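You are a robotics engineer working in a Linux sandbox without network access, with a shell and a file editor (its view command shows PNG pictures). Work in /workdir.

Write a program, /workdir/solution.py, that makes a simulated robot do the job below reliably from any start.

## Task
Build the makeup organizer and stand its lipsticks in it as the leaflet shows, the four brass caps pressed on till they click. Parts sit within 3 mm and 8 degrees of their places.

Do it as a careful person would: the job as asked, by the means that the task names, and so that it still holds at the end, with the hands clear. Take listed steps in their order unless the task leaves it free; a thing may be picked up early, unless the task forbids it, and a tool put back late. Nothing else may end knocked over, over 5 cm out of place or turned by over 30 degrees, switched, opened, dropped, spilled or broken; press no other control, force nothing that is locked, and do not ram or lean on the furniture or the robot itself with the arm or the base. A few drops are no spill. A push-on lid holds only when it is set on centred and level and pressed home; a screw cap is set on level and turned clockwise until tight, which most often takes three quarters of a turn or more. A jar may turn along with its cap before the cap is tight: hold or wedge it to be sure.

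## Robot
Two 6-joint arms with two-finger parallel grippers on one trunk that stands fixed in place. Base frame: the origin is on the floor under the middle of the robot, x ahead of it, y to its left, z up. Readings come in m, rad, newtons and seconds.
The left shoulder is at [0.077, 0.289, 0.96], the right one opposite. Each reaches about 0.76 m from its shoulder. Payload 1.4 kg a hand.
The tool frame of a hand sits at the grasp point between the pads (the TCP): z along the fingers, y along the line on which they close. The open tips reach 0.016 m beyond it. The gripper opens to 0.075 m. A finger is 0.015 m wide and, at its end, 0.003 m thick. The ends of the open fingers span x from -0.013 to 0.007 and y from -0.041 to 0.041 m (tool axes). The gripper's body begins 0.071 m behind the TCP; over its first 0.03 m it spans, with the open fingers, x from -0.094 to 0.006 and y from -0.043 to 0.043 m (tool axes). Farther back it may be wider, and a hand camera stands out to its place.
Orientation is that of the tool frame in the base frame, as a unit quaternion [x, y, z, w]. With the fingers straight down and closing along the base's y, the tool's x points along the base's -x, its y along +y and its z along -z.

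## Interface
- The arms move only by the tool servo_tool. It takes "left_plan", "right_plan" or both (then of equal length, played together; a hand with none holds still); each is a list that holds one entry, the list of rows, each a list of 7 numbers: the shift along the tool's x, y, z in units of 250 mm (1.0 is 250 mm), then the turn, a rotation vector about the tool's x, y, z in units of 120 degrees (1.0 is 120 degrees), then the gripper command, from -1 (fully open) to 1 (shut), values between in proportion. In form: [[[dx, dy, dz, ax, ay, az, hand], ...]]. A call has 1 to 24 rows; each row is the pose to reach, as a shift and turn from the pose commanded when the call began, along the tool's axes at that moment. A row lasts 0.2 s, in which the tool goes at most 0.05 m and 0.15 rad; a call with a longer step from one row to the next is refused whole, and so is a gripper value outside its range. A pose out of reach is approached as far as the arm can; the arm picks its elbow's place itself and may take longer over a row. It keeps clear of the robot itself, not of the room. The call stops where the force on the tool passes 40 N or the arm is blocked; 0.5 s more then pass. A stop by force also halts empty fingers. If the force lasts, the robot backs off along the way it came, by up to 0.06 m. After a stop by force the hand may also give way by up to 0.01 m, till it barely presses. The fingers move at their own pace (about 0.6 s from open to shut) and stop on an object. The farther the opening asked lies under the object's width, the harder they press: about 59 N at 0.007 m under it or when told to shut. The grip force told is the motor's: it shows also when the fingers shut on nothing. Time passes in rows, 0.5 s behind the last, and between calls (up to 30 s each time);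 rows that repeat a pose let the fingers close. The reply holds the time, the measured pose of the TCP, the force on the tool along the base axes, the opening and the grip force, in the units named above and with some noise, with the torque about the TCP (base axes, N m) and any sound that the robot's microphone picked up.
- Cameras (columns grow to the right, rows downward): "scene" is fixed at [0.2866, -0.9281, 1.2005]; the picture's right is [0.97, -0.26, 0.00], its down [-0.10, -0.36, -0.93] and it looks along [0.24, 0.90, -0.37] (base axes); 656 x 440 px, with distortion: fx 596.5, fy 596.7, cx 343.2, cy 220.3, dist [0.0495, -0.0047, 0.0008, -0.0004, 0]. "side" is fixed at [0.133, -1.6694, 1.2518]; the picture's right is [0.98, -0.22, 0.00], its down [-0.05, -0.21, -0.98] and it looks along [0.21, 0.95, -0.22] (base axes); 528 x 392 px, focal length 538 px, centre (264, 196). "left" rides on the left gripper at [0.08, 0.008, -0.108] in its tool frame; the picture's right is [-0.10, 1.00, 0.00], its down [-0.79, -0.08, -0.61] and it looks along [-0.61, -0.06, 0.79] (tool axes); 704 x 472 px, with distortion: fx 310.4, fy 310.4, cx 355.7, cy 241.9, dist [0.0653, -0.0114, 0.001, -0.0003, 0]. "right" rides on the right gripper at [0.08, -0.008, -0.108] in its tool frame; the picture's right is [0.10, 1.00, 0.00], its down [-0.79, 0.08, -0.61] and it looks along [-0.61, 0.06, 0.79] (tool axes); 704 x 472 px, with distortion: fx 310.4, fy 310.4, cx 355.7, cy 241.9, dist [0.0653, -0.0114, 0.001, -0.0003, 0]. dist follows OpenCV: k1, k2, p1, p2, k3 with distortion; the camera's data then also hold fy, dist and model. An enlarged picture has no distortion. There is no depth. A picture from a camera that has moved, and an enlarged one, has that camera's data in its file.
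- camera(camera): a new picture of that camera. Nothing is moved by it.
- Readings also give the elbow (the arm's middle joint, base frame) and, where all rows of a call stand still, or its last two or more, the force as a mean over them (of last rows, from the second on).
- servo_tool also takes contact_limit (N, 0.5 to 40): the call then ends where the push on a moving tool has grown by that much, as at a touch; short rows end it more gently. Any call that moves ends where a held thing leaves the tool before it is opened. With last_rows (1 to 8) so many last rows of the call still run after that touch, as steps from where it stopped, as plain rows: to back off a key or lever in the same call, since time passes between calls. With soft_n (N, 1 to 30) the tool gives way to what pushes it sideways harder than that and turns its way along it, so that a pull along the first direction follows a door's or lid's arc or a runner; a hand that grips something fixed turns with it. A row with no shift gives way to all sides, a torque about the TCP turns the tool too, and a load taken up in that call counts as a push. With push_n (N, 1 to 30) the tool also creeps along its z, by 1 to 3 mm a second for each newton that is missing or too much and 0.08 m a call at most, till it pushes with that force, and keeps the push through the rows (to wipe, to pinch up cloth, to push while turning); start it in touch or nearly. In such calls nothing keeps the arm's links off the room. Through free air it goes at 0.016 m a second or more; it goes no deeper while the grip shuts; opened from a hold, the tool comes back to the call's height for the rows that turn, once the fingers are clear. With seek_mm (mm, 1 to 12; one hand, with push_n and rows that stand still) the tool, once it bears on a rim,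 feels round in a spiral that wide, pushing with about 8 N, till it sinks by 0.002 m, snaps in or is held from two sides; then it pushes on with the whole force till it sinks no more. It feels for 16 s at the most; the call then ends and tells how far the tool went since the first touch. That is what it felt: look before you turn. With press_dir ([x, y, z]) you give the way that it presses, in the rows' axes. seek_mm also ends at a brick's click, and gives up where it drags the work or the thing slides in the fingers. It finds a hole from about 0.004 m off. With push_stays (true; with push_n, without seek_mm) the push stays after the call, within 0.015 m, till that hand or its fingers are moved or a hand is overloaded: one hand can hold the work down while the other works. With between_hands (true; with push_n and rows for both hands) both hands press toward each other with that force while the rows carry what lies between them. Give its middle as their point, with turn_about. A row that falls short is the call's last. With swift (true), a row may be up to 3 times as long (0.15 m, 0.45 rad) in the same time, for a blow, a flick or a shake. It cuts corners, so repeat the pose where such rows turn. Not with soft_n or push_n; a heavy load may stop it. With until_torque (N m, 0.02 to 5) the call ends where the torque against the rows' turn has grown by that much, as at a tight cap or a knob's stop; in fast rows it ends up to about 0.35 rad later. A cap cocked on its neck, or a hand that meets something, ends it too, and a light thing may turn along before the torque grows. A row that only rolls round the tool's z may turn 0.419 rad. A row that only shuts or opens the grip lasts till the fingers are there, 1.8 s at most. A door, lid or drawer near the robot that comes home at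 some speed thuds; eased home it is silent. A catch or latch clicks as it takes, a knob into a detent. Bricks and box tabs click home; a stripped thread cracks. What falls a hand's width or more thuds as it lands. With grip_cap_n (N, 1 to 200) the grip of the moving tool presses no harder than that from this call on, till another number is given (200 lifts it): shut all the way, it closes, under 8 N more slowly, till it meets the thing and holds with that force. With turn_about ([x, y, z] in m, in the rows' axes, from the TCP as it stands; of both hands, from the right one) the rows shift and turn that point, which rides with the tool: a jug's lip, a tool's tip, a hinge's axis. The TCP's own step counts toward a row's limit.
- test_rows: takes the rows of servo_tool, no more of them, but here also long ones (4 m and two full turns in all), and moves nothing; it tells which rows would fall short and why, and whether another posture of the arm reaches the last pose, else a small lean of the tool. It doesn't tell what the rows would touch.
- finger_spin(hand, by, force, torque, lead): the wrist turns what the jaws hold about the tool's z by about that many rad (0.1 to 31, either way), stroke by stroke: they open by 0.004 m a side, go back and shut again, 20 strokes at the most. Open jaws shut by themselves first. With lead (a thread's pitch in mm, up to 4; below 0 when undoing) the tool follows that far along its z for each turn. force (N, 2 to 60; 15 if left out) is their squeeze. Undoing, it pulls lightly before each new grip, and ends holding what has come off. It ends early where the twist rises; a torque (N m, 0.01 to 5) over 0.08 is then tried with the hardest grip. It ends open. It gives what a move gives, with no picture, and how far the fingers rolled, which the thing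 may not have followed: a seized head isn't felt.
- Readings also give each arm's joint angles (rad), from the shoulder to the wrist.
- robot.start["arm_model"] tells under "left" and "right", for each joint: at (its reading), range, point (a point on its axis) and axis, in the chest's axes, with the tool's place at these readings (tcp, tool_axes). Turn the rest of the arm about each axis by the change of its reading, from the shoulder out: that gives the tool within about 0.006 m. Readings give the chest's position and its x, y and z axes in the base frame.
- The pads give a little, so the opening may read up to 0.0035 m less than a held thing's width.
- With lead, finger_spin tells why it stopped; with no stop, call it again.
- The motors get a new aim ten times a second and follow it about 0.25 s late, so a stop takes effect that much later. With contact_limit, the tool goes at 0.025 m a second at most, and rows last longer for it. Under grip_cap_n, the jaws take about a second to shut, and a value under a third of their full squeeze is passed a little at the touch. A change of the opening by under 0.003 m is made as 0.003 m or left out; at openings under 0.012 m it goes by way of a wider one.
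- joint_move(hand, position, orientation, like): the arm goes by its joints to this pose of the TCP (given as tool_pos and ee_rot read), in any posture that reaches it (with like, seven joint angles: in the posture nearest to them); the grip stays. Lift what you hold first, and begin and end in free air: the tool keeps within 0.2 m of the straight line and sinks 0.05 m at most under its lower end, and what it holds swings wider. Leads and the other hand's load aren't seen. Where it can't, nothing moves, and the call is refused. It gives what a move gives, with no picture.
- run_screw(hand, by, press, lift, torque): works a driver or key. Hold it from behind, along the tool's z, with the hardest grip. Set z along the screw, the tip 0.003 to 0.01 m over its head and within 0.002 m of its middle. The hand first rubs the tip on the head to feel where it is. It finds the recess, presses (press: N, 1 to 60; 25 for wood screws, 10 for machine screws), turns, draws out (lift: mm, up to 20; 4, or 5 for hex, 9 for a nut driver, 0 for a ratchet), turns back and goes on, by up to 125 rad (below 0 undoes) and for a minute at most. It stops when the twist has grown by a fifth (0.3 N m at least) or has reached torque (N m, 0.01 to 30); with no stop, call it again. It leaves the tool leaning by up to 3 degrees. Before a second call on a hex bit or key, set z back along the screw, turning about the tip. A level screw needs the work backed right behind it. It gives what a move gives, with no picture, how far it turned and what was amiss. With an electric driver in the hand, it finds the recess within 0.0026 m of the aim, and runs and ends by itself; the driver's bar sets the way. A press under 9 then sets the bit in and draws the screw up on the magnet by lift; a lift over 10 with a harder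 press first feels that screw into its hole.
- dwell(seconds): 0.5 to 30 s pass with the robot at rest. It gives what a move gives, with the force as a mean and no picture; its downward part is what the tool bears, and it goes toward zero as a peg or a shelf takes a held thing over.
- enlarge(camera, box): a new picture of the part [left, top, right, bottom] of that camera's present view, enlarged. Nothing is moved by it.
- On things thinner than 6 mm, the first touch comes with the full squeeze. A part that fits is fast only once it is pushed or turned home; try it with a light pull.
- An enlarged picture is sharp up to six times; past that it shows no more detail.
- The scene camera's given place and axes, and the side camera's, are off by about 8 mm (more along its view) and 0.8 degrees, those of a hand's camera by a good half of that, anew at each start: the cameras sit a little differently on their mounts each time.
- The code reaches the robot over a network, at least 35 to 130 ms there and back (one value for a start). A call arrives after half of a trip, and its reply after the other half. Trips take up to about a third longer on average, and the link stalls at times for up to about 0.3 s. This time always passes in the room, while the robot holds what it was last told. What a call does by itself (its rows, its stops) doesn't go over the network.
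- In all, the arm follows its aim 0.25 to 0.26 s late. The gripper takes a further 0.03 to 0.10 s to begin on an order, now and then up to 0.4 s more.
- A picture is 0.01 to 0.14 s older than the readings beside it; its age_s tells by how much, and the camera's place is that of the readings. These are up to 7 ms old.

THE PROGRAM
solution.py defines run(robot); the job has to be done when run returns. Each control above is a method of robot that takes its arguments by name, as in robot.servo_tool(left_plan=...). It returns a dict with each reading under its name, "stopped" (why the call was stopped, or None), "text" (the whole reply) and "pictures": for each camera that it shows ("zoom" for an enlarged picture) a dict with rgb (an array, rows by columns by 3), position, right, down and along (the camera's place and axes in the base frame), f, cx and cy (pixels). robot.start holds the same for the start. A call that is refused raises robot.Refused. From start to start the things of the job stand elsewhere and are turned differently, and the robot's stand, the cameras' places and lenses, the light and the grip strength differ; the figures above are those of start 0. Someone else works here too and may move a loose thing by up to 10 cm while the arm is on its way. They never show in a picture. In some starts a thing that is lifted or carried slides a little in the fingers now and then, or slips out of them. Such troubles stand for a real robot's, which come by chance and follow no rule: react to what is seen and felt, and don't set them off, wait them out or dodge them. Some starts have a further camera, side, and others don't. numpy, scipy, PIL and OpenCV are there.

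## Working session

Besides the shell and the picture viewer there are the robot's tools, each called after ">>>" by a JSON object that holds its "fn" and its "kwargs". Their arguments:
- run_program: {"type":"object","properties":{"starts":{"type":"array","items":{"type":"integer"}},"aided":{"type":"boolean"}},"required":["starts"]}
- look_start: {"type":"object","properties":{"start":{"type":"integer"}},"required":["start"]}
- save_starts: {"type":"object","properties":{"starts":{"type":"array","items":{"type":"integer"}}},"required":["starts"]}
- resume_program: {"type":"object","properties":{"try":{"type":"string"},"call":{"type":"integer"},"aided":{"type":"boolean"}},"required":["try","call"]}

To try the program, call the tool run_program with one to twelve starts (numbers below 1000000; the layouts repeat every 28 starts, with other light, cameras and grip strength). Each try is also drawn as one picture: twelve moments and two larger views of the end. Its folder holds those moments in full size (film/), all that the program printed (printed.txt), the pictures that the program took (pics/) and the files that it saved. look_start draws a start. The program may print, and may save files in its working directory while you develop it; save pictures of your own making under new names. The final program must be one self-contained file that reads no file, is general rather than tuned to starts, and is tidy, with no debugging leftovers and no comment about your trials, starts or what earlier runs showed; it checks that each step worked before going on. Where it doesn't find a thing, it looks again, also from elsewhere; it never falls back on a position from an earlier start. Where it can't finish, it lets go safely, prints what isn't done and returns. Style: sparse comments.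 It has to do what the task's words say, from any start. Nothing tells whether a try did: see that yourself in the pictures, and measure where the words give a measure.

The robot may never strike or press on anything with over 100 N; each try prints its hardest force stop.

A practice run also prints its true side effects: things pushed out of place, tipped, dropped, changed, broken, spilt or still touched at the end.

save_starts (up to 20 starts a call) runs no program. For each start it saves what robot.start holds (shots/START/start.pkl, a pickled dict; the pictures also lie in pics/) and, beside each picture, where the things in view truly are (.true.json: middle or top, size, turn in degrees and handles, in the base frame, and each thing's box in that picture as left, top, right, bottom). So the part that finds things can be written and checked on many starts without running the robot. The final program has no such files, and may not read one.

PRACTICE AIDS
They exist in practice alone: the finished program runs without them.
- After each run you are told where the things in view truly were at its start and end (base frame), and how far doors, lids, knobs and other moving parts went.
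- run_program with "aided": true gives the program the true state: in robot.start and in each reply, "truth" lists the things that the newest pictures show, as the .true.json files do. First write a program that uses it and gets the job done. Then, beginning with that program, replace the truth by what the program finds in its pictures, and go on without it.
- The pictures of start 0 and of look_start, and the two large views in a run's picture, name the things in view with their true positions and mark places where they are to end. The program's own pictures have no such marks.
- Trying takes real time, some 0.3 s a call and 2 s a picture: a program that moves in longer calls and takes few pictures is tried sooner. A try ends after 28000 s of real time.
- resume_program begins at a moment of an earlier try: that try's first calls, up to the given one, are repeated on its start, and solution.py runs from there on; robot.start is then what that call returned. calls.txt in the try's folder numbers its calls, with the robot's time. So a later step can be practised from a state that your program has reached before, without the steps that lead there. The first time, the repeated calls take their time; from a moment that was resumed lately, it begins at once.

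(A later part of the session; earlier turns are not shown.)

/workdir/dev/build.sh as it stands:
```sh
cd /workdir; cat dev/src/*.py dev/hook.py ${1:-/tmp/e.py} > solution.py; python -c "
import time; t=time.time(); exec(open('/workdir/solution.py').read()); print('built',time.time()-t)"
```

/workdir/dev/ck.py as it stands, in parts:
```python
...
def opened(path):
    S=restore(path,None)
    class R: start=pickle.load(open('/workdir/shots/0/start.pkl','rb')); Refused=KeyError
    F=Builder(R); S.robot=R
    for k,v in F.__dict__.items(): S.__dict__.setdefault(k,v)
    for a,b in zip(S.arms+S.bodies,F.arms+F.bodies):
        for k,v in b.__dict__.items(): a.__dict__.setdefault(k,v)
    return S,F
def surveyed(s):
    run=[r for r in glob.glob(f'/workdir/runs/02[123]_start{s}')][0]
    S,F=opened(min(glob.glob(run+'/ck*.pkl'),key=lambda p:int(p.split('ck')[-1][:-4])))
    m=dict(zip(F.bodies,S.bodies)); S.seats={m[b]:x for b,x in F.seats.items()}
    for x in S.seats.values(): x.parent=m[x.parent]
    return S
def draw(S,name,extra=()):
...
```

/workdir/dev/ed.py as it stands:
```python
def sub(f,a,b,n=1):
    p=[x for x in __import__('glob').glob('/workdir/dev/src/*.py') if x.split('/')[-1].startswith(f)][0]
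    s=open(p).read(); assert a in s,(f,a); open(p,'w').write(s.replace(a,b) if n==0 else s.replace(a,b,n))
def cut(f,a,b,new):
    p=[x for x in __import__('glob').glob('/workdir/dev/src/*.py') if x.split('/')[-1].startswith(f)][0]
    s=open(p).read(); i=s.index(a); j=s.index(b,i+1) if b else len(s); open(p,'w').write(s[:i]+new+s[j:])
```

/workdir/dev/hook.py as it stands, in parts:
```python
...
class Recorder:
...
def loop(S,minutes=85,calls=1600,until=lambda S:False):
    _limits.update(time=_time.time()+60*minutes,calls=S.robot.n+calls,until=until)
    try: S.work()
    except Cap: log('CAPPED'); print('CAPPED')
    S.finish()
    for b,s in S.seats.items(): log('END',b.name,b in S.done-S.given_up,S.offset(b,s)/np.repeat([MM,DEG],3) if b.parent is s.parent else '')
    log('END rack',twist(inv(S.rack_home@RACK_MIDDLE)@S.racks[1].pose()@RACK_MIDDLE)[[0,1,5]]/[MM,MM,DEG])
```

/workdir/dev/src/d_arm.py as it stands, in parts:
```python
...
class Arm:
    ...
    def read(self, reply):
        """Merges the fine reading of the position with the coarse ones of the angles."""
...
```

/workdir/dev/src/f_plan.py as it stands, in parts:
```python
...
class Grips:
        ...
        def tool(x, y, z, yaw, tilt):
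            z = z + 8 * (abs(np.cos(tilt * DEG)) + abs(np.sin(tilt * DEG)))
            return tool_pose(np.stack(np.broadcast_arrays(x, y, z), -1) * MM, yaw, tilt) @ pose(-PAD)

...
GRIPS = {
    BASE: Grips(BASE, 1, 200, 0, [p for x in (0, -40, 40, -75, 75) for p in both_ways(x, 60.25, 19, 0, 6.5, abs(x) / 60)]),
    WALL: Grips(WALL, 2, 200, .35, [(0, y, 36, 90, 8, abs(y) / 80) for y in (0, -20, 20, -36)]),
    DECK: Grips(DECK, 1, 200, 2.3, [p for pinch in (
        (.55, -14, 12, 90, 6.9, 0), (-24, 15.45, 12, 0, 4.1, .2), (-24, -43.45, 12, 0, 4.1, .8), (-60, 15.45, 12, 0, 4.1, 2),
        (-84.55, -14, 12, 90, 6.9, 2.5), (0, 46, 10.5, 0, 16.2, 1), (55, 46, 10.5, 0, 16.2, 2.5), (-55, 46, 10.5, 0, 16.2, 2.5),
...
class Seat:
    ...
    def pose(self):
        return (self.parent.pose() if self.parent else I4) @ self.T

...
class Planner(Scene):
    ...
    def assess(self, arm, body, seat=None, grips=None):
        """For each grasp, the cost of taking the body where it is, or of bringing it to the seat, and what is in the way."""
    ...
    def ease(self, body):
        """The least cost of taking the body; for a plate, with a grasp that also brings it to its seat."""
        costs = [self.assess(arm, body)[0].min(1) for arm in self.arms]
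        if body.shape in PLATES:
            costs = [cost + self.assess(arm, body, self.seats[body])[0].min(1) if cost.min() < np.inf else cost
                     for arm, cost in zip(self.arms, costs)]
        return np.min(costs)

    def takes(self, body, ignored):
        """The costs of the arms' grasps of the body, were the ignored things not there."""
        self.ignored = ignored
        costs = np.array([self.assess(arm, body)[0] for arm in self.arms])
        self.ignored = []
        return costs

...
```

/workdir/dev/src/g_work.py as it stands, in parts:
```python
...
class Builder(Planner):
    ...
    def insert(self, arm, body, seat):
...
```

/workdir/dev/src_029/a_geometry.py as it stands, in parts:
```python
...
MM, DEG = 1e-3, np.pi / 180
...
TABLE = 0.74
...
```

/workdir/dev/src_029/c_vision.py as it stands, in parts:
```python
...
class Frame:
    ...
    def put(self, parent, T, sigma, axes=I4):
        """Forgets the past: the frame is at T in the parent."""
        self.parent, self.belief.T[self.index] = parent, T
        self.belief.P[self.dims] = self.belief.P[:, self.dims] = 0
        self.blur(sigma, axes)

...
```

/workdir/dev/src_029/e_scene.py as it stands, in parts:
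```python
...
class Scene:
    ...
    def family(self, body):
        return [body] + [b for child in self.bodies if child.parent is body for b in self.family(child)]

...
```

```bash
cd /workdir; cat dev/src/f_plan.py | tail -n +331; cat dev/ck.py; cat dev/dry.py; cat dev/hook.py
```

```text
        return np.interp(SKEWS[:, 0], angles, np.min(costs, (0, 2)).clip(0, 10))

    def in_base(self, body):
        seat = self.seats[body]
        return seat.T if seat.parent is self.base else self.seats[self.deck].T @ seat.T

    def built_before(self, body):
        """The bulky parts that will stand in their seats when it is the body's turn."""
        parts = [self.deck] * (body is not self.deck) + [self.cup, self.mirror] * (body.shape in LIPSTICKS)
        return [(self.base, b.shape, self.base.pose() @ self.in_base(b)) for b in parts]

    def list_jobs(self, urgent):
        """For each seat and arm: the tool's ways to the seat in the base's frame, what it costs to get the part so,
        the tool's poses in getting it, and the cost of a way round by a regrasp or another move of the base."""
        built, away = [(None, BASE, I4)], self.family(self.base)
        for step in self.steps:
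            left, away = [b for b in step if b not in self.done], away + step
            takes = {b: self.takes(b, away) for b in left if b.known and b not in self.family(self.base)}
            jobs = [(b, GRIPS[b.shape], self.in_base(b) @ self.seats[b].way[[0, -1]]) for b in left]
            jobs += [(b, KNOB_PUSH, self.in_base(b) @ pose([[0, -.07, 0], [0, 0, 0]])) for b in step if b.shape is DRAWER]
            for body, grips, way in jobs:
                T = way[:, None, None] @ grips.T[:, ::1 + grips.T.shape[1] // 12]
                gaps = np.broadcast_to(grips.release[:, None], T.shape[:3]).ravel()
                free = distances(hand(T.reshape(-1, 4, 4), gaps), built, 3 * MM).min(0).reshape(T.shape[:3]).min(0) > 1.5 * MM
                detour = 50 if body in urgent else 20 if body.parent is self.racks[0] else 9 if body.parent else 5 if body is self.deck else 2.5
                for k, arm in enumerate(self.arms):
                    cost, tools = np.zeros(len(free)), np.zeros((0, 4, 4))
                    if body in takes and grips is not KNOB_PUSH:
                        cost = np.min([takes[b][k].min(1) for b in takes if b.shape is body.shape], 0)
                        tools = self.best_holds(body, takes[body][k:k + 1]) if detour > 5 else tools
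                    i, j = np.nonzero(free)
                    pick = np.argsort(cost[i] + RANDOM.uniform(0, 6, len(i)))[:200]
                    pick = np.r_[pick[:40], thin(len(i), 40)]
                    yield arm, T[:, i[pick], j[pick]], cost[i[pick]], grips.cost[i[pick]] / 2, tools, detour
            built += [(None, b.shape, self.in_base(b)) for b in step if b.shape is not CAP]

    def workload(self, B):
        """For each pose of the base, the cost of bringing the parts to their seats."""
        costs, organizer = [], [(None, BASE, I4), (None, DECK, self.seats[self.deck].T)]
        for arm, T, take, hold, tools, detour in self.jobs:
            take = take + 50 * self.barred(tools, organizer, B)[:, None] if len(tools) else take
            put = self.effort(arm, B[:, None, None] @ T)[1].max(1) * 2 + hold
            costs.append((put + np.minimum(take, detour)).min(1, initial=25 + detour))
        return np.minimum(costs[::2], costs[1::2]).sum(0) + 50 * (.455 - B[:, 0, 3]).clip(0)

    def plan_site(self, bother, urgent):
        """A better place for the base and the move that drags it there by one of its parts, if there is one."""
        if urgent or not self.jobs:
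            self.jobs, self.workloads[:] = list(self.list_jobs(urgent)), np.nan
        base, now = self.base, level(self.base.pose())
        shift = np.r_[[[0, 0, 0]], SITES - [*now[:2, 3], heading(now)]]
        shift[:, 2] = wrap(shift[:, 2])
        sites = np.flatnonzero(abs(shift[:, 2]) < 100 * DEG)
        shift = shift[sites] * np.linspace(0, 1, 7)[:, None, None]
        paths = pose(shift * [1, 1, 0]) @ now @ spin(shift[..., 2])
        room = self.elbow_room(self.free_ground(base)[:1], BASE, paths)[0]
        free = (room.min(0) >= min(room[0, 0], 3 * MM)) & (room[-1] > 4 * MM) | (sites == 0)
        paths, shift, sites = paths[:, free], shift[-1, free], sites[free]
        cost = (1 - np.minimum(room[-1, free] / .05, 1)) ** 2 * 2 + (sites > 0) * bother + abs(shift) @ [4, 4, 1]
        swept = {}
        for body in self.bodies:
            if body.known and body not in self.family(base) + [self.deck]:
                P = apply(body.pose(), body.shape.hull if self.movable(body) else body.shape.cloud)
                in_runway = RUNWAY.outside(apply(inv(paths[-1]), P)).min(1) < (.04 if body is self.leaflet else 6 * MM)
                in_runway &= not self.done.issuperset(self.drawers)
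                swept[body] = self.movable(body) & (BASE.outside(apply(inv(paths), P[thin(len(P), 40)])).min((0, 2)) < 8 * MM)
                cost += (in_runway | swept[body]) * (1.2 if self.movable(body) else 25)
        for body in [b for b in self.bodies if b.known and self.movable(b) and b.pose()[0, 3] > .55 and self.ease(b) > 15]:
            tools = self.best_holds(body, self.takes(body, self.family(base) + self.family(self.racks[1]) + self.walls))
            if len(tools):
                cost += 100 * self.barred(tools, [(None, BASE, I4)], paths[-1]) + 15 * self.barred(tools, [(None, DECK, mm(0, 0, 64))], paths[-1])
        self.workloads[0] = np.nan
        new = np.isnan(self.workloads[sites]) & ((cost < cost.min() + 25) | (sites == 0))
        self.workloads[sites[new]] = self.workload(paths[-1, new])
        cost += np.nan_to_num(self.workloads[sites], nan=np.inf)
        best, choice, order = cost[0], None, np.argsort(cost)[:150]
        for part in [b for b in self.family(base) if b.shape in (BASE, WALL, DECK) and b.known]:
            T, G, opening, _ = self.holds(part)
            for arm in self.arms:
                first, in_way = self.assess(arm, part)
                tools = (paths[2::2, order] @ inv(now) @ part.pose())[:, :, None, None] @ T
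                totals = cost[order, None, None] + (self.effort(arm, tools)[1].max(0) + first) / 2
                for flat in np.argsort(totals.ravel())[:30]:
                    k, i, j = np.unravel_index(flat, totals.shape)
                    if totals[k, i, j] >= best:
                        break
                    path, things = paths[:, order[k]], self.obstacles(None, self.family(base))
                    q, effort = self.effort(arm, path @ inv(now) @ part.pose() @ T[i, j], True)
                    D = distances(arm.solids(q, opening[i, j]), things, ROOM).min(1, keepdims=True)
                    extra, hit = self.conflicts(D, things, ['table'])
                    if totals[k, i, j] + extra[0] / 2 < best and np.isfinite(effort).all():
                        best = totals[k, i, j] + extra[0] / 2
                        choice = Move(arm, part, i, T[i, j], G[i, j], opening[i, j], Seat(None, path[-1] @ inv(now) @ part.pose()),
                                      [b for b in swept if swept[b][order[k]]] + in_way[i, j] + hit[0]), path
        log('site: stay %.1f best %.1f ideal %.1f' % (cost[0], best, cost[order[0]]), *([choice[0].arm.name, choice[0].body.name, choice[1][-1, :2, 3], round(heading(choice[1][-1]) / DEG), [b.name for b in choice[0].in_way]] if choice else []))
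        return choice

    def ease(self, body):
        """The least cost of taking the body; for a plate, with a grasp that also brings it to its seat."""
        costs = [self.assess(arm, body)[0].min(1) for arm in self.arms]
        if body.shape in PLATES:
            costs = [cost + self.assess(arm, body, self.seats[body])[0].min(1) if cost.min() < np.inf else cost
                     for arm, cost in zip(self.arms, costs)]
        return np.min(costs)

    def takes(self, body, ignored):
        """The costs of the arms' grasps of the body, were the ignored things not there."""
        self.ignored = ignored
        costs = np.array([self.assess(arm, body)[0] for arm in self.arms])
        self.ignored = []
        return costs

    def best_holds(self, body, costs):
        """The tool's poses in the few grasps that cost least."""
        _, i, j = np.unravel_index(np.argsort(costs.ravel())[:min((costs < 15).sum(), 4)], costs.shape)
        return body.pose() @ self.holds(body)[0][i, j]

    def barred(self, tools, parts, places):
        """Whether the parts, standing at each of the places, are in the way of all the tool poses."""
        T = (inv(places)[:, None] @ tools).reshape(-1, 4, 4)
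        return (distances(hand(T, .035), parts, 8 * MM).min(0).reshape(len(places), -1) < 6 * MM).all(1)

    def prospects(self, wanted, places):
        """A quick guess at the cost of taking the wanted thing, with the mirror's rack at each of the places."""
        rack = self.racks[1]
        family = [b for b in self.family(rack) if b.known]
        parts = [(b, b.shape, inv(rack.pose()) @ b.pose()) for b in family if b is not wanted]
        if wanted not in family:
            tools = self.best_holds(wanted, self.takes(wanted, family))
            return np.where(self.barred(tools, parts, places) if len(tools) else np.ones(len(places)), np.inf, 2)
        T, G, opening, cost = self.holds(wanted)
        i, j = np.nonzero(abs(heading(T @ inv(G))) < 4 * DEG)
        T = inv(rack.pose()) @ wanted.pose() @ T[i, j]
        free = distances(hand(T, opening[i, j]), parts + [(None, TABLETOP, inv(rack.pose()))], 3 * MM).min(0) > 1.2 * MM
        i, j, tools = i[free], j[free], places[:, None] @ T[free]
        cost = cost[i, j] + np.min([self.effort(arm, tools)[1] + self.assess(arm, wanted, self.seats[wanted])[0].min(1)[i] for arm in self.arms], 0)
        best = np.arange(len(places))[:, None], np.argsort(cost)[:, :5]
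        things = [t for t in self.obstacles(None, family)[:-1] if not self.movable(t[0])]
        clear = distances(hand(tools[best].reshape(-1, 4, 4), .02), things, 8 * MM).min(0) > 5 * MM
        return np.where(clear.reshape(len(places), -1), cost[best], np.inf).min(1, initial=np.inf)

    def plan_rack(self, wanted):
        """The move that drags the mirror's rack by the mirror to where the wanted thing is easier to take, if any.

        The rack is turned and then pushed square to the mirror, since that would slide along its slot. The mirror is
        left leaning away from the long divider.
        """
        rack, mirror, saved = self.racks[1], self.mirror, self.belief.save()
        family, (T, G, opening, _) = [b for b in self.family(rack) if b.known], self.holds(mirror)
        things, now, options = self.obstacles(None, family), rack.pose(), []
        ground = self.free_ground(rack, [apply(self.base.pose(), RUNWAY.hull)] * (self.drawers[0] not in self.done))[:1]
        for arm in self.arms:
            first, in_way = self.assess(arm, mirror)
            for i, j in zip(*np.unravel_index(np.argsort(first.ravel())[:min(np.isfinite(first).sum(), 60)], first.shape)):
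                held = level(mirror.pose() @ T[i, j] @ inv(G[i, j]))
                paths = held @ HAULS @ inv(level(mirror.pose())) @ now
                tools = np.concatenate([held @ HAULS @ inv(held) @ mirror.pose() @ T[i, j], held @ HAULS[-1:] @ AWAY @ G[i, j]])
                change = twist(inv(now) @ paths[-1])
                cost = (first[i, j] + self.effort(arm, tools[[2, 4, 7]])[1].max(0)) / 2 + abs(change) @ [8, 8, 0, 0, 0, .5]
                cost[self.elbow_room(ground, MIRROR_RACK, paths[-1])[0] < 0] += 3
                keys = np.rint(change / [.015, .015, 1, 1, 1, 8 * DEG]) @ [1, 1e2, 0, 0, 0, 1e4]
                options += [(cost[k], keys[k], arm, i, j, paths[:, k], tools[:, k], in_way[i, j]) for k in np.flatnonzero(cost < np.inf)]
        places = {option[1]: option[5][-1] for option in options}
        best, choice, needs = min(self.ease(wanted) - 1, 40), None, {}
        mirror.put(rack, level(mirror.local) @ AWAY, 0)
        guesses = dict(zip(places, self.prospects(wanted, np.array(list(places.values()))))) if places else {}
        self.belief.restore(saved)
        for cost, key, arm, i, j, path, tools, in_way in sorted(options, key=lambda option: option[0] + guesses[option[1]])[:1500]:
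            if cost + guesses[key] >= best or len(needs) > 8:
                break
            if cost + needs.get(key, 0) >= best:
                continue
            q, effort = self.effort(arm, tools, True)
            swept = distances([(b.shape, path @ inv(now) @ b.pose()) for b in family], things, ROOM).min(1, keepdims=True) + 2 * MM
            swept[-1] = ROOM
            D = np.minimum(swept, distances(arm.solids(q, 0 * q[:, 0]), things, ROOM).min(1, keepdims=True))
            extra, hit = self.conflicts(D, things, ['table'])
            cost += extra[0]
            if cost + guesses[key] < best and effort.max() < np.inf and wanted not in in_way + hit[0]:
                if key not in needs:
                    rack.put(None, path[-1], 0)
                    mirror.put(rack, level(mirror.local) @ AWAY, 0)
                    needs[key] = self.ease(wanted)
                    self.belief.restore(saved)
                if cost + needs[key] < best:
                    goal = Seat(None, path[-1] @ inv(now) @ mirror.pose())
                    best, choice = cost + needs[key], (Move(arm, mirror, i, T[i, j], G[i, j], opening[i, j], goal, in_way + hit[0]), path)
        log('rack for', wanted.name, 'now %.1f best %.1f tried %d of %d/%d' % (self.ease(wanted), best, len(needs), np.isfinite(list(guesses.values())).sum(), len(places)), *([choice[0].arm.name, twist(inv(now) @ choice[1][-1])[[0, 1, 5]] / [MM, MM, DEG], 'skew %.0f' % (heading(inv(now) @ choice[1][0]) / DEG), [b.name for b in choice[0].in_way]] if choice else []))
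        return choice

    def astray(self, T):
        """How far the mirror's rack at T is shifted and turned from where it first stood; 1 is the most allowed."""
        change = inv(self.rack_home @ RACK_MIDDLE) @ T @ RACK_MIDDLE
        return np.linalg.norm([length(change[:2, 3]) / .05, heading(change) / (30 * DEG)], 5)

    def plan_nudge(self):
        """A push that takes the mirror's empty rack toward where it first stood: arm, tool poses and likely outcome."""
        now, things, options = self.racks[1].pose(), self.obstacles(None, [self.racks[1]]), []
        margins = np.array([[3 * MM if t[0] in ('table', *self.racks) else 12 * MM] for t in things])
        for side, spot, slant in itertools.product(range(4), (-29, 0, 29), (-25, 0, 25)):
            touch = now @ RACK_MIDDLE @ spin(side * 90 * DEG) @ mm(spot, -40, 0)
            push = touch @ spin(slant * DEG)
            middle = (inv(push) @ now @ RACK_MIDDLE)[:3, 3]
            for stroke in (.014, .025, .036):
                share = stroke / (middle[0] ** 2 + RACK_GYRATION ** 2)
                after = push @ pose(middle + EY * share * RACK_GYRATION ** 2) @ spin(-share * middle[0]) @ pose(-middle) @ inv(push) @ now
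                gain = self.astray(now) - self.astray(after)
                if gain > .05 and distances([(MIRROR_RACK, after[None])], things[:-1], ROOM).min() > 5 * MM:
                    way = pose([EZ * .04 - touch[:3, 1] * .01, -touch[:3, 1] * .01, 0 * EZ, push[:3, 1] * stroke]) @ touch
                    options.append((gain, way[:, None] @ POKES, after))
        for gain, tools, after in sorted(options, key=lambda option: -option[0]):
            for arm in self.arms[::1 if now[1, 3] > 0 else -1]:
                q, effort = self.effort(arm, tools, True)
                rows = np.argsort(effort.max(0))[:min((effort.max(0) < 5).sum(), 40)]
                if len(rows):
                    D = distances(arm.solids(q[:, rows].reshape(-1, 6), np.zeros(4 * len(rows))), things, ROOM)
                    rows = rows[(D.reshape(len(things), 4, -1).min(1) > margins).all(0)]
                if len(rows):
                    return arm, tools[:, rows[0]], after

    def shut_in(self, site):
        """The loose things that can be taken now, but no longer once the organizer stands at the site."""
        def takeable(body):
            return min(self.assess(arm, body)[0].min() for arm in self.arms) < 12

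        found, saved = [], self.belief.save()
        for body in [b for b in self.bodies if b.known and self.movable(b) and b.pose()[0, 3] > site[0, 3] - .1]:
            self.base.put(None, site, 0)
            self.future = self.built_before(body)
            later = takeable(body)
            self.future = []
            self.belief.restore(saved)
            if not later and takeable(body):
                found.append(body)
        return found

    def viewpoints(self, body, point, sides=(np.zeros(3),)):
        """Free arms and tool poses that show a point of the body from different sides, the given ones first."""
        T = tool_pose(point, *np.reshape(np.meshgrid(np.arange(0, 360, 20), (-15, 8, 22, 36, 50, 62)), (2, -1)))
        T = np.concatenate([T @ mm(0, 0, -back) for back in (125, 175)])
        eyes, costs = (T @ self.arms[0].mount)[:, :3, 3], []
        for arm, other in zip(self.arms, self.arms[::-1]):
            (q, effort), things = self.effort(arm, T, True), self.obstacles(arm if other.held else None)
            clear = distances(arm.solids(q, OPEN), things, .06) > [[.05 if t[0] is other else .02] for t in things]
            costs.append(np.where(clear.all(0) & (not arm.held), effort, np.inf))
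        costs = np.array(costs) + 4 * self.unseen(point, eyes, body) - 8 * (sides @ unit(eyes - point).T).max(0)
        while np.isfinite(costs.min()):
            a, k = np.unravel_index(costs.argmin(), costs.shape)
            yield self.arms[a], T[k]
            costs[:, unit(eyes - point) @ unit(eyes[k] - point) > np.cos(25 * DEG)] = np.inf

    def route(self, arm, goal):
        """Joint angles by which the arm gets to the goal, keeping as clear as the two ends allow."""
        things, gap = self.obstacles(arm, self.family(arm.held) if arm.held else ()), max(arm.gap, arm.opening)
        ends = np.array([arm.q, goal])
        tools = arm.chain(ends)[6]

        def clearance(q):
            return distances(arm.solids(q, gap, arm.held), things, 25 * MM)

        def raised(T, height, lean=0.):
            out = unit((T[:3, 3] - arm.shoulder) * [1, 1, 0])
            T = pose(T[:3, 3] + EZ * height) @ turn(np.cross(out, EZ) * lean) @ pose(R=T[:3, :3])
            return arm.solve(T, 1)[0].clip(LOW + [0, .05, .3, .05, .3, .05], HIGH - [0, .05, .45, .05, .3, .05])

        def options():
            yield []
            for h in (.025, .05, .08, .12, .17):
                yield [raised(T, top + h - T[2, 3]) for T in tools]
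            for h, lean in itertools.product((.1, .16, .22, .28), (0, .35)):
                yield [raised(tools[0], .05), *(raised(T, top + h - T[2, 3], lean) for T in tools), raised(tools[1], .05)]
            for _ in range(50):
                yield [raised(pose(RANDOM.normal(size=3) * size) @ T, h, RANDOM.normal() * size * 6) for T, size, h in
                       zip(tools[[0, 0, 1, 1]], (.015, .06, .06, .015), (.04, .16, .16, .04))]

        at_ends, top, best = clearance(ends), tools[:, 2, 3].max(), (-np.inf, None)
        for via in options():
            via = np.array([arm.q, *via, goal])
            travel = np.r_[0, np.cumsum(np.linalg.norm(np.diff(via, axis=0) * [.5, .4, .4, .25, .25, .12], axis=1))]
            s = np.linspace(0, travel[-1], int(travel[-1] / .014) + 3)
            needed = np.minimum(np.minimum(at_ends[:, :1] + .08 * s, at_ends[:, 1:] + .08 * s[::-1]) - 1.5 * MM, 20 * MM)
            q = np.column_stack([np.interp(s, travel, x) for x in via.T])
            best = max(best, ((clearance(q) - needed).min(), via[1:]), key=lambda option: option[0])
            if best[0] >= 0:
                break
        if best[0] < -6 * MM:
            raise Trouble(f'no free route for the {arm.name} arm')
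        return best[1]
# offline access to checkpoints
exec(open('/workdir/dev/sim.py').read().split("if __name__")[0])
import glob,os
exec(open('/workdir/dev/hook.py').read().split('_look = Scene.look')[0].replace('def log(','def _unused(').replace('globals()','ns'))
class Recorder: pass
def opened(path):
    S=restore(path,None)
    class R: start=pickle.load(open('/workdir/shots/0/start.pkl','rb')); Refused=KeyError
    F=Builder(R); S.robot=R
    for k,v in F.__dict__.items(): S.__dict__.setdefault(k,v)
    for a,b in zip(S.arms+S.bodies,F.arms+F.bodies):
        for k,v in b.__dict__.items(): a.__dict__.setdefault(k,v)
    return S,F
def surveyed(s):
    run=[r for r in glob.glob(f'/workdir/runs/02[123]_start{s}')][0]
    S,F=opened(min(glob.glob(run+'/ck*.pkl'),key=lambda p:int(p.split('ck')[-1][:-4])))
    m=dict(zip(F.bodies,S.bodies)); S.seats={m[b]:x for b,x in F.seats.items()}
    for x in S.seats.values(): x.parent=m[x.parent]
    return S
def draw(S,name,extra=()):
    im=np.full((900,560,3),255,np.uint8); px=lambda P:np.c_[(P[:,0]-.1)*640,(.7-P[:,1])*640].astype(np.int32)
    m=S.table_mask(); [cv2.circle(im,tuple(map(int,u)),2,(235,225,215),-1) for u in px(GRID[m])]
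    for b in S.bodies:
        if b.known:
            H=cv2.convexHull(px(apply(b.pose(),b.shape.hull))); cv2.polylines(im,[H],True,(0,0,200) if b.shape is CAP else (0,0,0),1)
            if b.parent is None: cv2.putText(im,b.name[:6],tuple(map(int,H[:,0].mean(0))),0,.4,(200,0,0))
    for P in extra: cv2.polylines(im,[cv2.convexHull(px(P))],True,(0,160,0),1)
    cv2.imwrite(name,im)
# dry run of work() on the survey checkpoints: dry.py s... [-v] [-sSEED]
exec(open('/workdir/dev/ck.py').read())
import io,contextlib
ns['checkpoint']=lambda S:None
seed=int(([a[2:] for a in sys.argv if a[:2]=='-s']+[0])[0])
for s in [int(a) for a in sys.argv[1:] if a[0]!='-']:
    S=surveyed(s); S.drags=Counter(); S.jobs=[]; S.workloads[:]=np.nan; S.reserved={}; del LOG[:]; t=time.time()
    RANDOM.bit_generator.state=np.random.default_rng(seed*100+s).bit_generator.state
    for a,b in itertools.combinations(S.caps,2):
        if np.linalg.norm(a.pose()[:3,3]-b.pose()[:3,3])<.011: b.known=False
    if s==12: S.lipsticks[1].put(None,pose([.773,.031,TABLE]),1)
    if seed:
        for a in S.arms:
            for l,ax in zip(a.links[:6],a.axes): l.shift(turn(ax*RANDOM.normal()*.7*DEG))
        for b in S.bodies:
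            if b.parent is None: b.shift(mm(*RANDOM.normal(size=2)*1.5,0))
    S.rack_home=S.racks[1].pose()
    for a in S.arms: a.lost=False; play(a,[a.solve(station(a,*HOMES[0]))[0]])
    unknown=[b for b in S.seats if not b.known]; S.given_up|=set(unknown); S.done|=set(unknown); S.sought=set(unknown)
    if '-d' in sys.argv: draw(S,f'/tmp/d{s}a.png')
    with contextlib.redirect_stdout(io.StringIO()): S.work()
    if '-d' in sys.argv: draw(S,f'/tmp/d{s}b.png',sum(S.reserved.values(),[]))
    L=[l for l in LOG if l.startswith(("plan","site","push ","rack","TROUBLE","nudged"))]
    open(f'/tmp/dry{s}.txt','w').write('\n'.join(L))
    if '-v' in sys.argv: print('\n'.join(l[:150] for l in L))
    B=S.base.pose(); left=[b.name for b in S.seats if b not in S.done]
    worst=max([(float(l.split('cost ')[1].split()[0])+float(l.split('cost ')[1].split()[1]),l[5:14]) for l in L if l.startswith('plan') and l.endswith('seat []')] or [(0,'')])
    print(s,'FAIL '+left[0] if left else 'ok','parks %d drags %d base %.2f %.2f %d rack %.2f/%d worst %.1f %s %.0fs'%(sum('park' in l and l.endswith('[]') for l in L),sum(l.startswith('dragged') for l in LOG),*B[:2,3],heading(B)/DEG,S.astray(S.racks[1].pose()),S.tries[S.racks[1]],*worst,time.time()-t),dict(Counter(l[8:120] for l in L if l.startswith('TROUBLE'))) or '','unknown %d'%len(unknown) if unknown else '',flush=True)
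    S.robot=None; _Pk(open(f'/tmp/fail{s}.pkl','wb')).dump(S)
# ---- development harness (not part of the final program)
import os as _os, pickle as _pickle, time as _time, zlib as _zlib
np.set_printoptions(precision=2, suppress=True, linewidth=220)
class Recorder:
    def __init__(s, robot):
        s.robot, s.start, s.Refused, s.n = robot, robot.start, robot.Refused, 0
        s.file = open('tape.pkl', 'wb'); s.keep('start', {}, robot.start)
    def keep(s, name, kw, r):
        if isinstance(r, dict):
            r = dict(r); r['pictures'] = {c: {**p, 'rgb': cv2.imencode('.png', p['rgb'], [cv2.IMWRITE_PNG_COMPRESSION, 1])[1]} for c, p in r['pictures'].items()}
        _pickle.dump((name, kw, r), s.file); s.file.flush()
    def __getattr__(s, name):
        def call(**kw):
            try: r = getattr(s.robot, name)(**kw)
            except s.Refused as e: s.keep(name, kw, str(e)); log('REFUSED', name, e); raise
            s.n += 1; s.keep(name, kw, r)
            if 'truth' in r: s.truth = r['truth']
            if r.get('stopped') or r.get('heard') not in (None,'','snap'): log('EVENT',s.n,r.get('time_s'),r.get('stopped'),'|',r.get('heard'))
            return r
        return call
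_log = []
def log(*a):
    if not _log: _log.append(open('log.txt', 'w'))
    print(*a, file=_log[0], flush=True)
class _Pk(_pickle.Pickler):
    def persistent_id(s, o):
        if isinstance(o, Recorder): return 'robot'
        if isinstance(o, type) and globals().get(o.__name__) is o: return ('g', o.__name__)
        if isinstance(o, Shape): return ('l', LIPSTICKS.index(o)) if o in LIPSTICKS else ('g', [k for k, v in globals().items() if v is o][0])
        if isinstance(o, View): return ('v', o.f, tuple(o.c), o.w, o.h)
def checkpoint(S, tag=''):
    name = f'ck{S.robot.n + 1}.pkl'; _Pk(open(name, 'wb')).dump(S); log('CHECKPOINT', S.robot.n, tag, 'cpu %.0f' % _time.process_time(), 'rss', __import__('resource').getrusage(0).ru_maxrss//1024)
def restore(path, robot):
    class U(_pickle.Unpickler):
        def persistent_load(s, p):
            if p == 'robot': return robot
            if p[0] == 'v':
                v = View.__new__(View); v.f, v.c, v.w, v.h = p[1], np.array(p[2]), p[3], p[4]; return v
            return globals()[p[1]] if p[0] == 'g' else LIPSTICKS[p[1]]
    return U(open(path, 'rb')).load()
_look = Scene.look; _shots = [0]
def _look2(S, camera, points=None):
    view, seen = _look(S, camera, points); _shots[0] += 1
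    if isinstance(S.robot, Recorder):
        im = view.image.astype(np.uint8)[..., ::-1].copy(); known = [b for b in S.bodies if b.known]
        f = Fit(view, [b for b in known if b in seen or b.parent is not None or b.shape.radius > .1], S.blockers)
        if f.bodies: f.sample()
        if f.count:
            f.linearise(); o, w = view.match(f.u, f.normal, f.rim, f.colours, 1.2 * max(1, view.f * MM / np.median(f.depth) / 5))
            for u, k in zip(f.u, w): cv2.circle(im, tuple(np.rint(u * 8).astype(int)), 6, (0, 255, 0) if k > .4 else (0, 0, 255), -1, cv2.LINE_AA, 3)
        cv2.imwrite('o%03d.jpg' % S.robot.n, im); log('  picture', S.robot.n)
    return view, seen
Scene.look = _look2
_digest = Scene.digest
def _digest2(S, view):
    if type(S.robot) is not Recorder: return _digest(S, view)
    import io; buf = io.BytesIO(); g, S.glimpses = S.glimpses, []; _Pk(buf).dump(S); S.glimpses = g
    at = _log[0].tell() if _log else 0; seen = _digest(S, view)
    text = open('log.txt').read()[at:] if _log else ''
    if any(w in text for w in ('refit', 'missed', 'faint')) or any(a.held and a.held not in seen for a in S.arms) or S.move and S.move.body not in seen:
        open('snap%d.pkl' % S.robot.n, 'wb').write(buf.getvalue())
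    return seen
Scene.digest = _digest2
def load(path,robot):
    S=restore('/workdir/runs/'+path,robot); robot.n=int(path.split('ck')[1][:-4])-1
    class R: start=tape0(path.split('/')[0])
    F=Builder(R)
    for k,v in F.__dict__.items(): S.__dict__.setdefault(k,v)
    for a,b in zip(S.arms,F.arms):
        for k,v in b.__dict__.items(): a.__dict__.setdefault(k,v)
    return S,F
def tape0(run):
    r=_pickle.load(open('/workdir/shots/0/start.pkl','rb')); return r
def reseat(S,F):
    m=dict(zip(F.bodies,S.bodies)); new=list(F.seats.values())
    for s in new: s.parent=m[s.parent]
    S.seats={b:min(new,key=lambda n:abs(n.T-s.T).max()) for b,s in S.seats.items()}
    S.steps=[[m[b] for b in st] for st in F.steps]; S.drags=S.drags if isinstance(S.drags,Counter) else Counter({S.base:S.drags}); S.jobs=[]; S.workloads[:]=np.nan
def which(robot,paths):
    q=np.r_[robot.start['left_tool_pos'],robot.start['right_tool_pos']]
    def far(p):
        S=restore('/workdir/runs/'+p,robot); return abs(np.concatenate([a.chain(a.reading,a.nominal)[6][:3,3] for a in S.arms])-q).max()
    S,F=load(min(paths,key=far),robot); reseat(S,F); return S
def perturb(size):
    init=Fitting.__init__
    def new(s,arm,body,seat,attempt):
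        init(s,arm,body,seat,attempt)
        if seat.parent and body.shape not in LIPSTICKS:
            d=RANDOM.choice([-1,1],3)*RANDOM.uniform(.5,1,3)*size*MM*[1,1,.7/s.lever]; s.aim[[0,1,5]]+=d; log('   perturbed',d/[MM,MM,DEG])
    Fitting.__init__=new
class Cap(BaseException): pass
_checkpoint=checkpoint; _limits={}
def checkpoint(S,tag=''):
    _checkpoint(S,tag)
    if not S.move and (_time.time()>_limits['time'] or S.robot.n>_limits['calls'] or _limits['until'](S)): raise Cap
def loop(S,minutes=85,calls=1600,until=lambda S:False):
    _limits.update(time=_time.time()+60*minutes,calls=S.robot.n+calls,until=until)
    try: S.work()
    except Cap: log('CAPPED'); print('CAPPED')
    S.finish()
    for b,s in S.seats.items(): log('END',b.name,b in S.done-S.given_up,S.offset(b,s)/np.repeat([MM,DEG],3) if b.parent is s.parent else '')
    log('END rack',twist(inv(S.rack_home@RACK_MIDDLE)@S.racks[1].pose()@RACK_MIDDLE)[[0,1,5]]/[MM,MM,DEG])
```

```bash
cd /workdir; cat > /tmp/t.py <<'E'
exec(open('/workdir/dev/ck.py').read())
S,F=opened('/tmp/fail12.pkl'); draw(S,'/tmp/f.png')
S.future=[];S.ignored=[]
for a in S.arms: print(a.name,a.tool.pose()[:3,3],a.q,a.held)
for b in S.bodies: print(b.name,b.known,b.pose()[:3,3],b.parent.name if b.parent else None)
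print(S.failed[-8:] and [(a.name,b.name,r) for a,b,r in S.failed[-8:]])
E
python /tmp/t.py; grep -n "TROUBLE" /tmp/dry12.txt | head; head -30 /tmp/dry12.txt
```

```text
left [0.28 0.49 1.01] [-0.68  0.05  1.64  1.16  1.65 -0.09] None
right [ 0.28 -0.49  1.01] [-0.62  0.06  1.64  1.19  1.58  0.05] None
base True [0.52 0.06 0.74] None
deck True [0.52 0.06 0.8 ] base
drawer True [0.47 0.07 0.75] base
drawer True [0.57 0.06 0.75] base
leaflet True [0.81 0.04 0.74] None
wall rack True [ 0.48 -0.07  0.74] None
mirror rack True [ 0.59 -0.15  0.74] None
wall True [0.62 0.04 0.75] base
wall True [0.52 0.06 0.75] base
wall True [0.42 0.08 0.75] base
short divider True [0.58 0.06 0.81] deck
short divider True [0.55 0.07 0.81] deck
long divider True [0.56 0.07 0.81] deck
mirror True [0.51 0.01 0.81] deck
cup True [0.46 0.08 0.81] deck
red lipstick True [0.59 0.08 0.81] deck
purple lipstick True [0.77 0.03 0.74] None
orange lipstick True [0.54 0.09 0.81] deck
cap True [0.39 0.03 0.81] base
cap True [0.65 0.09 0.81] base
cap True [0.41 0.13 0.81] base
cap True [ 0.63 -0.01  0.81] base
[('right', 'deck', np.int64(162)), ('right', 'deck', np.int64(161)), ('right', 'deck', np.int64(163)), ('left', 'deck', np.int64(161)), ('left', 'deck', np.int64(162)), ('left', 'deck', np.int64(163))]
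15:TROUBLE no room for the drawer 
21:TROUBLE no room for the drawer 
53:TROUBLE no free route for the right arm 
55:TROUBLE no free route for the right arm 
57:TROUBLE no free route for the right arm 
59:TROUBLE no free route for the left arm 
61:TROUBLE no free route for the left arm 
63:TROUBLE no free route for the left arm 
site: stay 222.9 best 222.9 ideal 41.9
plan wall left row 8 tilt 42 skew 0 0 cost 0.5 0.6 1.1 seat []
site: stay 222.8 best 42.3 ideal 41.9 left wall [0.54 0.14] -130 ['drawer', 'red lipstick', 'cap']
plan cap left row 4 tilt 10 skew 0 0 cost 0.5 0.4 4.8 park [0.45 0.43] 0 []
site: stay 221.6 best 41.1 ideal 40.7 left wall [0.54 0.14] -130 ['drawer', 'red lipstick']
plan drawer left row 5 tilt 28 skew 0 0 cost 0.4 0.4 7.6 park [0.48 0.68] -60 []
site: stay 221.6 best 39.9 ideal 39.5 left wall [0.54 0.14] -130 ['red lipstick']
plan red lipstick left row 5 tilt 20 skew 0 0 cost 0.2 0.2 7.2 park [0.53 0.4 ] 0 []
site: stay 220.4 best 38.7 ideal 38.3 left wall [0.54 0.14] -130 []
site: stay 35.1 best 35.1 ideal 35.1
plan wall left row 8 tilt 42 skew 0 0 cost 0.8 0.4 1.2 seat []
plan wall left row 10 tilt 51 skew 0 0 cost 1.3 0.9 2.2 seat []
plan deck left row 59 tilt 54 skew 0 0 cost 1.7 6.2 16.2 park [0.68 0.48] -30 ['drawer']
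plan drawer left row 78 tilt 28 skew 0 0 cost 0.4 3.0 11.6 park [0.5  0.65] 0 ['drawer']
TROUBLE no room for the drawer 
plan deck left row 59 tilt 54 skew 0 0 cost 1.7 6.3 16.1 park [0.58 0.5 ] 0 ['drawer', 'cap']
plan drawer left row 78 tilt 28 skew 0 0 cost 0.4 2.9 13.0 park [0.48 0.65] 0 ['drawer']
plan cap left row 3 tilt 0 skew 0 0 cost 0.4 0.5 4.4 park [0.4  0.38] 0 []
plan deck left row 59 tilt 54 skew 0 0 cost 1.7 6.2 16.3 park [0.68 0.48] -30 ['drawer']
plan drawer left row 101 tilt 28 skew 0 0 cost 0.4 3.3 11.8 park [0.5  0.65] -30 ['drawer']
TROUBLE no room for the drawer 
plan deck left row 59 tilt 54 skew 0 0 cost 1.7 3.8 13.6 park [0.58 0.5 ] 0 ['drawer']
plan drawer left row 78 tilt 28 skew 0 0 cost 0.4 3.0 13.2 park [0.5  0.68] -30 ['drawer']
plan drawer left row 127 tilt 57 skew 0 0 cost 0.9 5.6 18.9 park [0.65 0.68] -30 []
plan deck left row 60 tilt 57 skew 0 0 cost 1.7 9.5 25.1 park [0.68 0.55] -30 ['drawer', 'drawer']
plan drawer left row 100 tilt 20 skew 0 0 cost 0.4 0.3 4.6 park [0.45 0.48] 0 []
plan deck left row 84 tilt 51 skew 0 0 cost 2.2 2.2 9.2 park [0.68 0.45] -30 []
plan deck left row 9 tilt 54 skew 0 0 cost 1.3 0.7 2.0 seat []
plan cap left row 4 tilt 10 skew 0 0 cost 0.5 0.5 0.9 seat []
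plan cap left row 6 tilt 28 skew 0 0 cost 0.6 0.6 1.2 seat []
```

View /tmp/f.png

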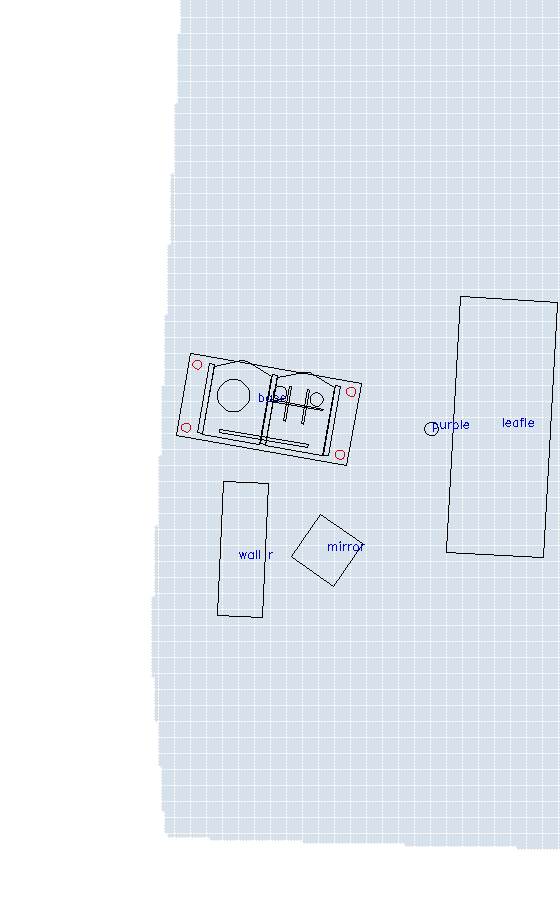

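```bash
cd /workdir; cat > /tmp/t.py <<'E'
exec(open('/workdir/dev/ck.py').read())
S=surveyed(12); S.lipsticks[1].put(None,pose([.773,.031,TABLE]),1); S.reserved={}; S.future=[];S.ignored=[]; S.waiting=[]
draw(S,'/tmp/f.png')
p=S.lipsticks[1]
print('ease',S.ease(p))
c=S.takes(p,S.family(S.base)+S.family(S.racks[1])+S.walls); print(c.min((1,2)))
for k in range(2):
    i,j=np.unravel_index(c[k].argmin(),c[k].shape); T=p.pose()@GRIPS[p.shape].T[i,j]; print(k,i,j,np.arccos(-T[2,2])/DEG,T[:3,3],T[:3,2])
for b in S.bodies:
    if b.known and b is not p:
        print(b.name,S.takes(p,[b]).min((1,2)),end='; ')
S2,F=opened('/tmp/fail12.pkl'); S2.future=[];S2.ignored=[]; p=S2.lipsticks[1]
print(); print(S2.ease(p))
for b in S2.bodies:
    if b.known and b is not p:
        print(b.name,S2.takes(p,[b]).min((1,2)),end='; ')
print(S2.takes(p,S2.family(S2.base)).min((1,2)))
E
python /tmp/t.py
```

```text
ease inf
[12.47   inf]
0 53 23 75.9311866075603 [0.76 0.03 0.81] [ 0.94 -0.25 -0.24]
1 0 0 39.99999999999755 [0.78 0.03 0.82] [-0.64  0.   -0.77]
base [12.47   inf]; deck [inf inf]; drawer [inf inf]; drawer [inf inf]; leaflet [inf inf]; wall rack [inf inf]; mirror rack [inf inf]; wall [inf inf]; wall [inf inf]; wall [inf inf]; short divider [inf inf]; short divider [inf inf]; long divider [inf inf]; mirror [inf inf]; cup [inf inf]; red lipstick [inf inf]; orange lipstick [inf inf]; cap [inf inf]; cap [inf inf]; cap [inf inf]; cap [inf inf]; 
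inf
base [inf inf]; deck [inf inf]; drawer [inf inf]; drawer [inf inf]; leaflet [inf inf]; wall rack [inf inf]; mirror rack [inf inf]; wall [inf inf]; wall [inf inf]; wall [inf inf]; short divider [inf inf]; short divider [inf inf]; long divider [inf inf]; mirror [inf inf]; cup [inf inf]; red lipstick [inf inf]; orange lipstick [inf inf]; cap [inf inf]; cap [inf inf]; cap [inf inf]; cap [inf inf]; [13.76   inf]
```

View /tmp/f.png

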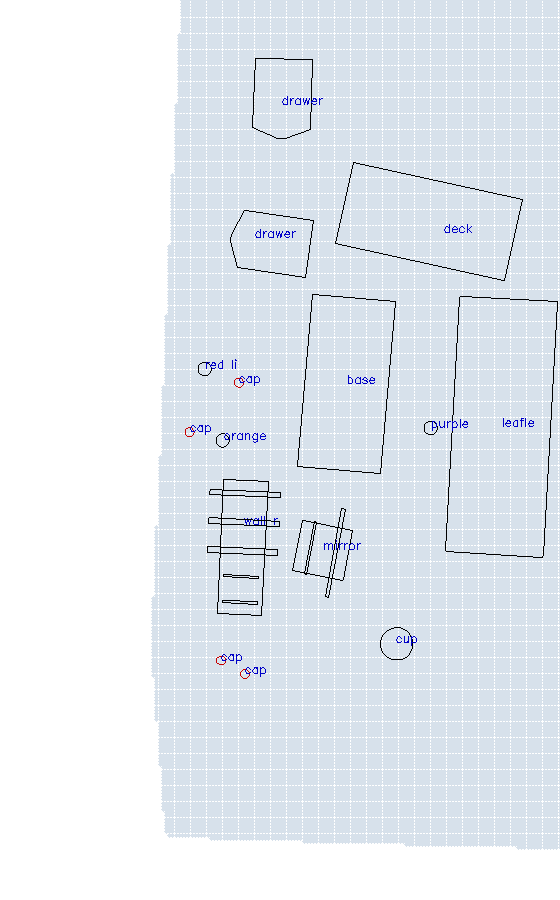

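```bash
cd /workdir; python - <<'E'
import sys; sys.path.insert(0,'dev')
from ed import *
sub('f_','''        """The loose things that can be taken now, but no longer once the organizer stands at the site."""
        def takeable(body):
            return min(self.assess(arm, body)[0].min() for arm in self.arms) < 12

''','''        """The loose things that can be taken now, but hardly once the organizer stands at the site."""
''')
sub('f_','later = takeable(body)','later = self.ease(body)')
sub('f_','if not later and takeable(body):','if later > 12 and self.ease(body) < np.inf:')
sub('f_','min((costs < 15).sum(), 4)','min((costs < 20).sum(), 4)')
E
sh dev/dryall.sh "12" "12" "-s1" >/dev/null 2>&1 & 
sleep 1; cat dev/dryall.sh; wait; cat /tmp/o1 /tmp/o2
```

```text
# dryall.sh "starts a" "starts b" flags
export OMP_NUM_THREADS=1 OPENBLAS_NUM_THREADS=1; cd /workdir
python dev/dry.py $1 $3 > /tmp/o1 2>&1 & python dev/dry.py $2 $3 > /tmp/o2 2>&1; wait
12 ok parks 9 drags 2 base 0.52 0.04 170 rack 0.27/0 worst 5.7 long divi 85s  
12 ok parks 9 drags 2 base 0.52 0.04 170 rack 0.27/0 worst 5.7 long divi 81s  
```

```bash
cd /workdir; cat > /tmp/e.py <<'E'
def run(robot):
    cv2.setNumThreads(1); robot=Recorder(robot); S=Builder(robot); loop(S,85,1500)
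E
cp /tmp/e.py dev/entry_full.py; rm -rf dev/src_032; cp -r dev/src dev/src_032; sh dev/build.sh; df -h /workdir | tail -1; du -sh runs; grep CHECKPOINT runs/029_start1/log.txt | tail -1
nohup nice -n 19 sh dev/dryall.sh "0 1 2 3 4 5 6 7 8 9 10 11 12 13" "14 15 16 17 18 19 20 21 22 23 24 25 26 27" "-s2" >/dev/null 2>&1 &
```

```text
built 0.9295272827148438
/dev/vda        252G   11G   71G  14% /
8.7G	runs
CHECKPOINT 1209  cpu 286 rss 273
```

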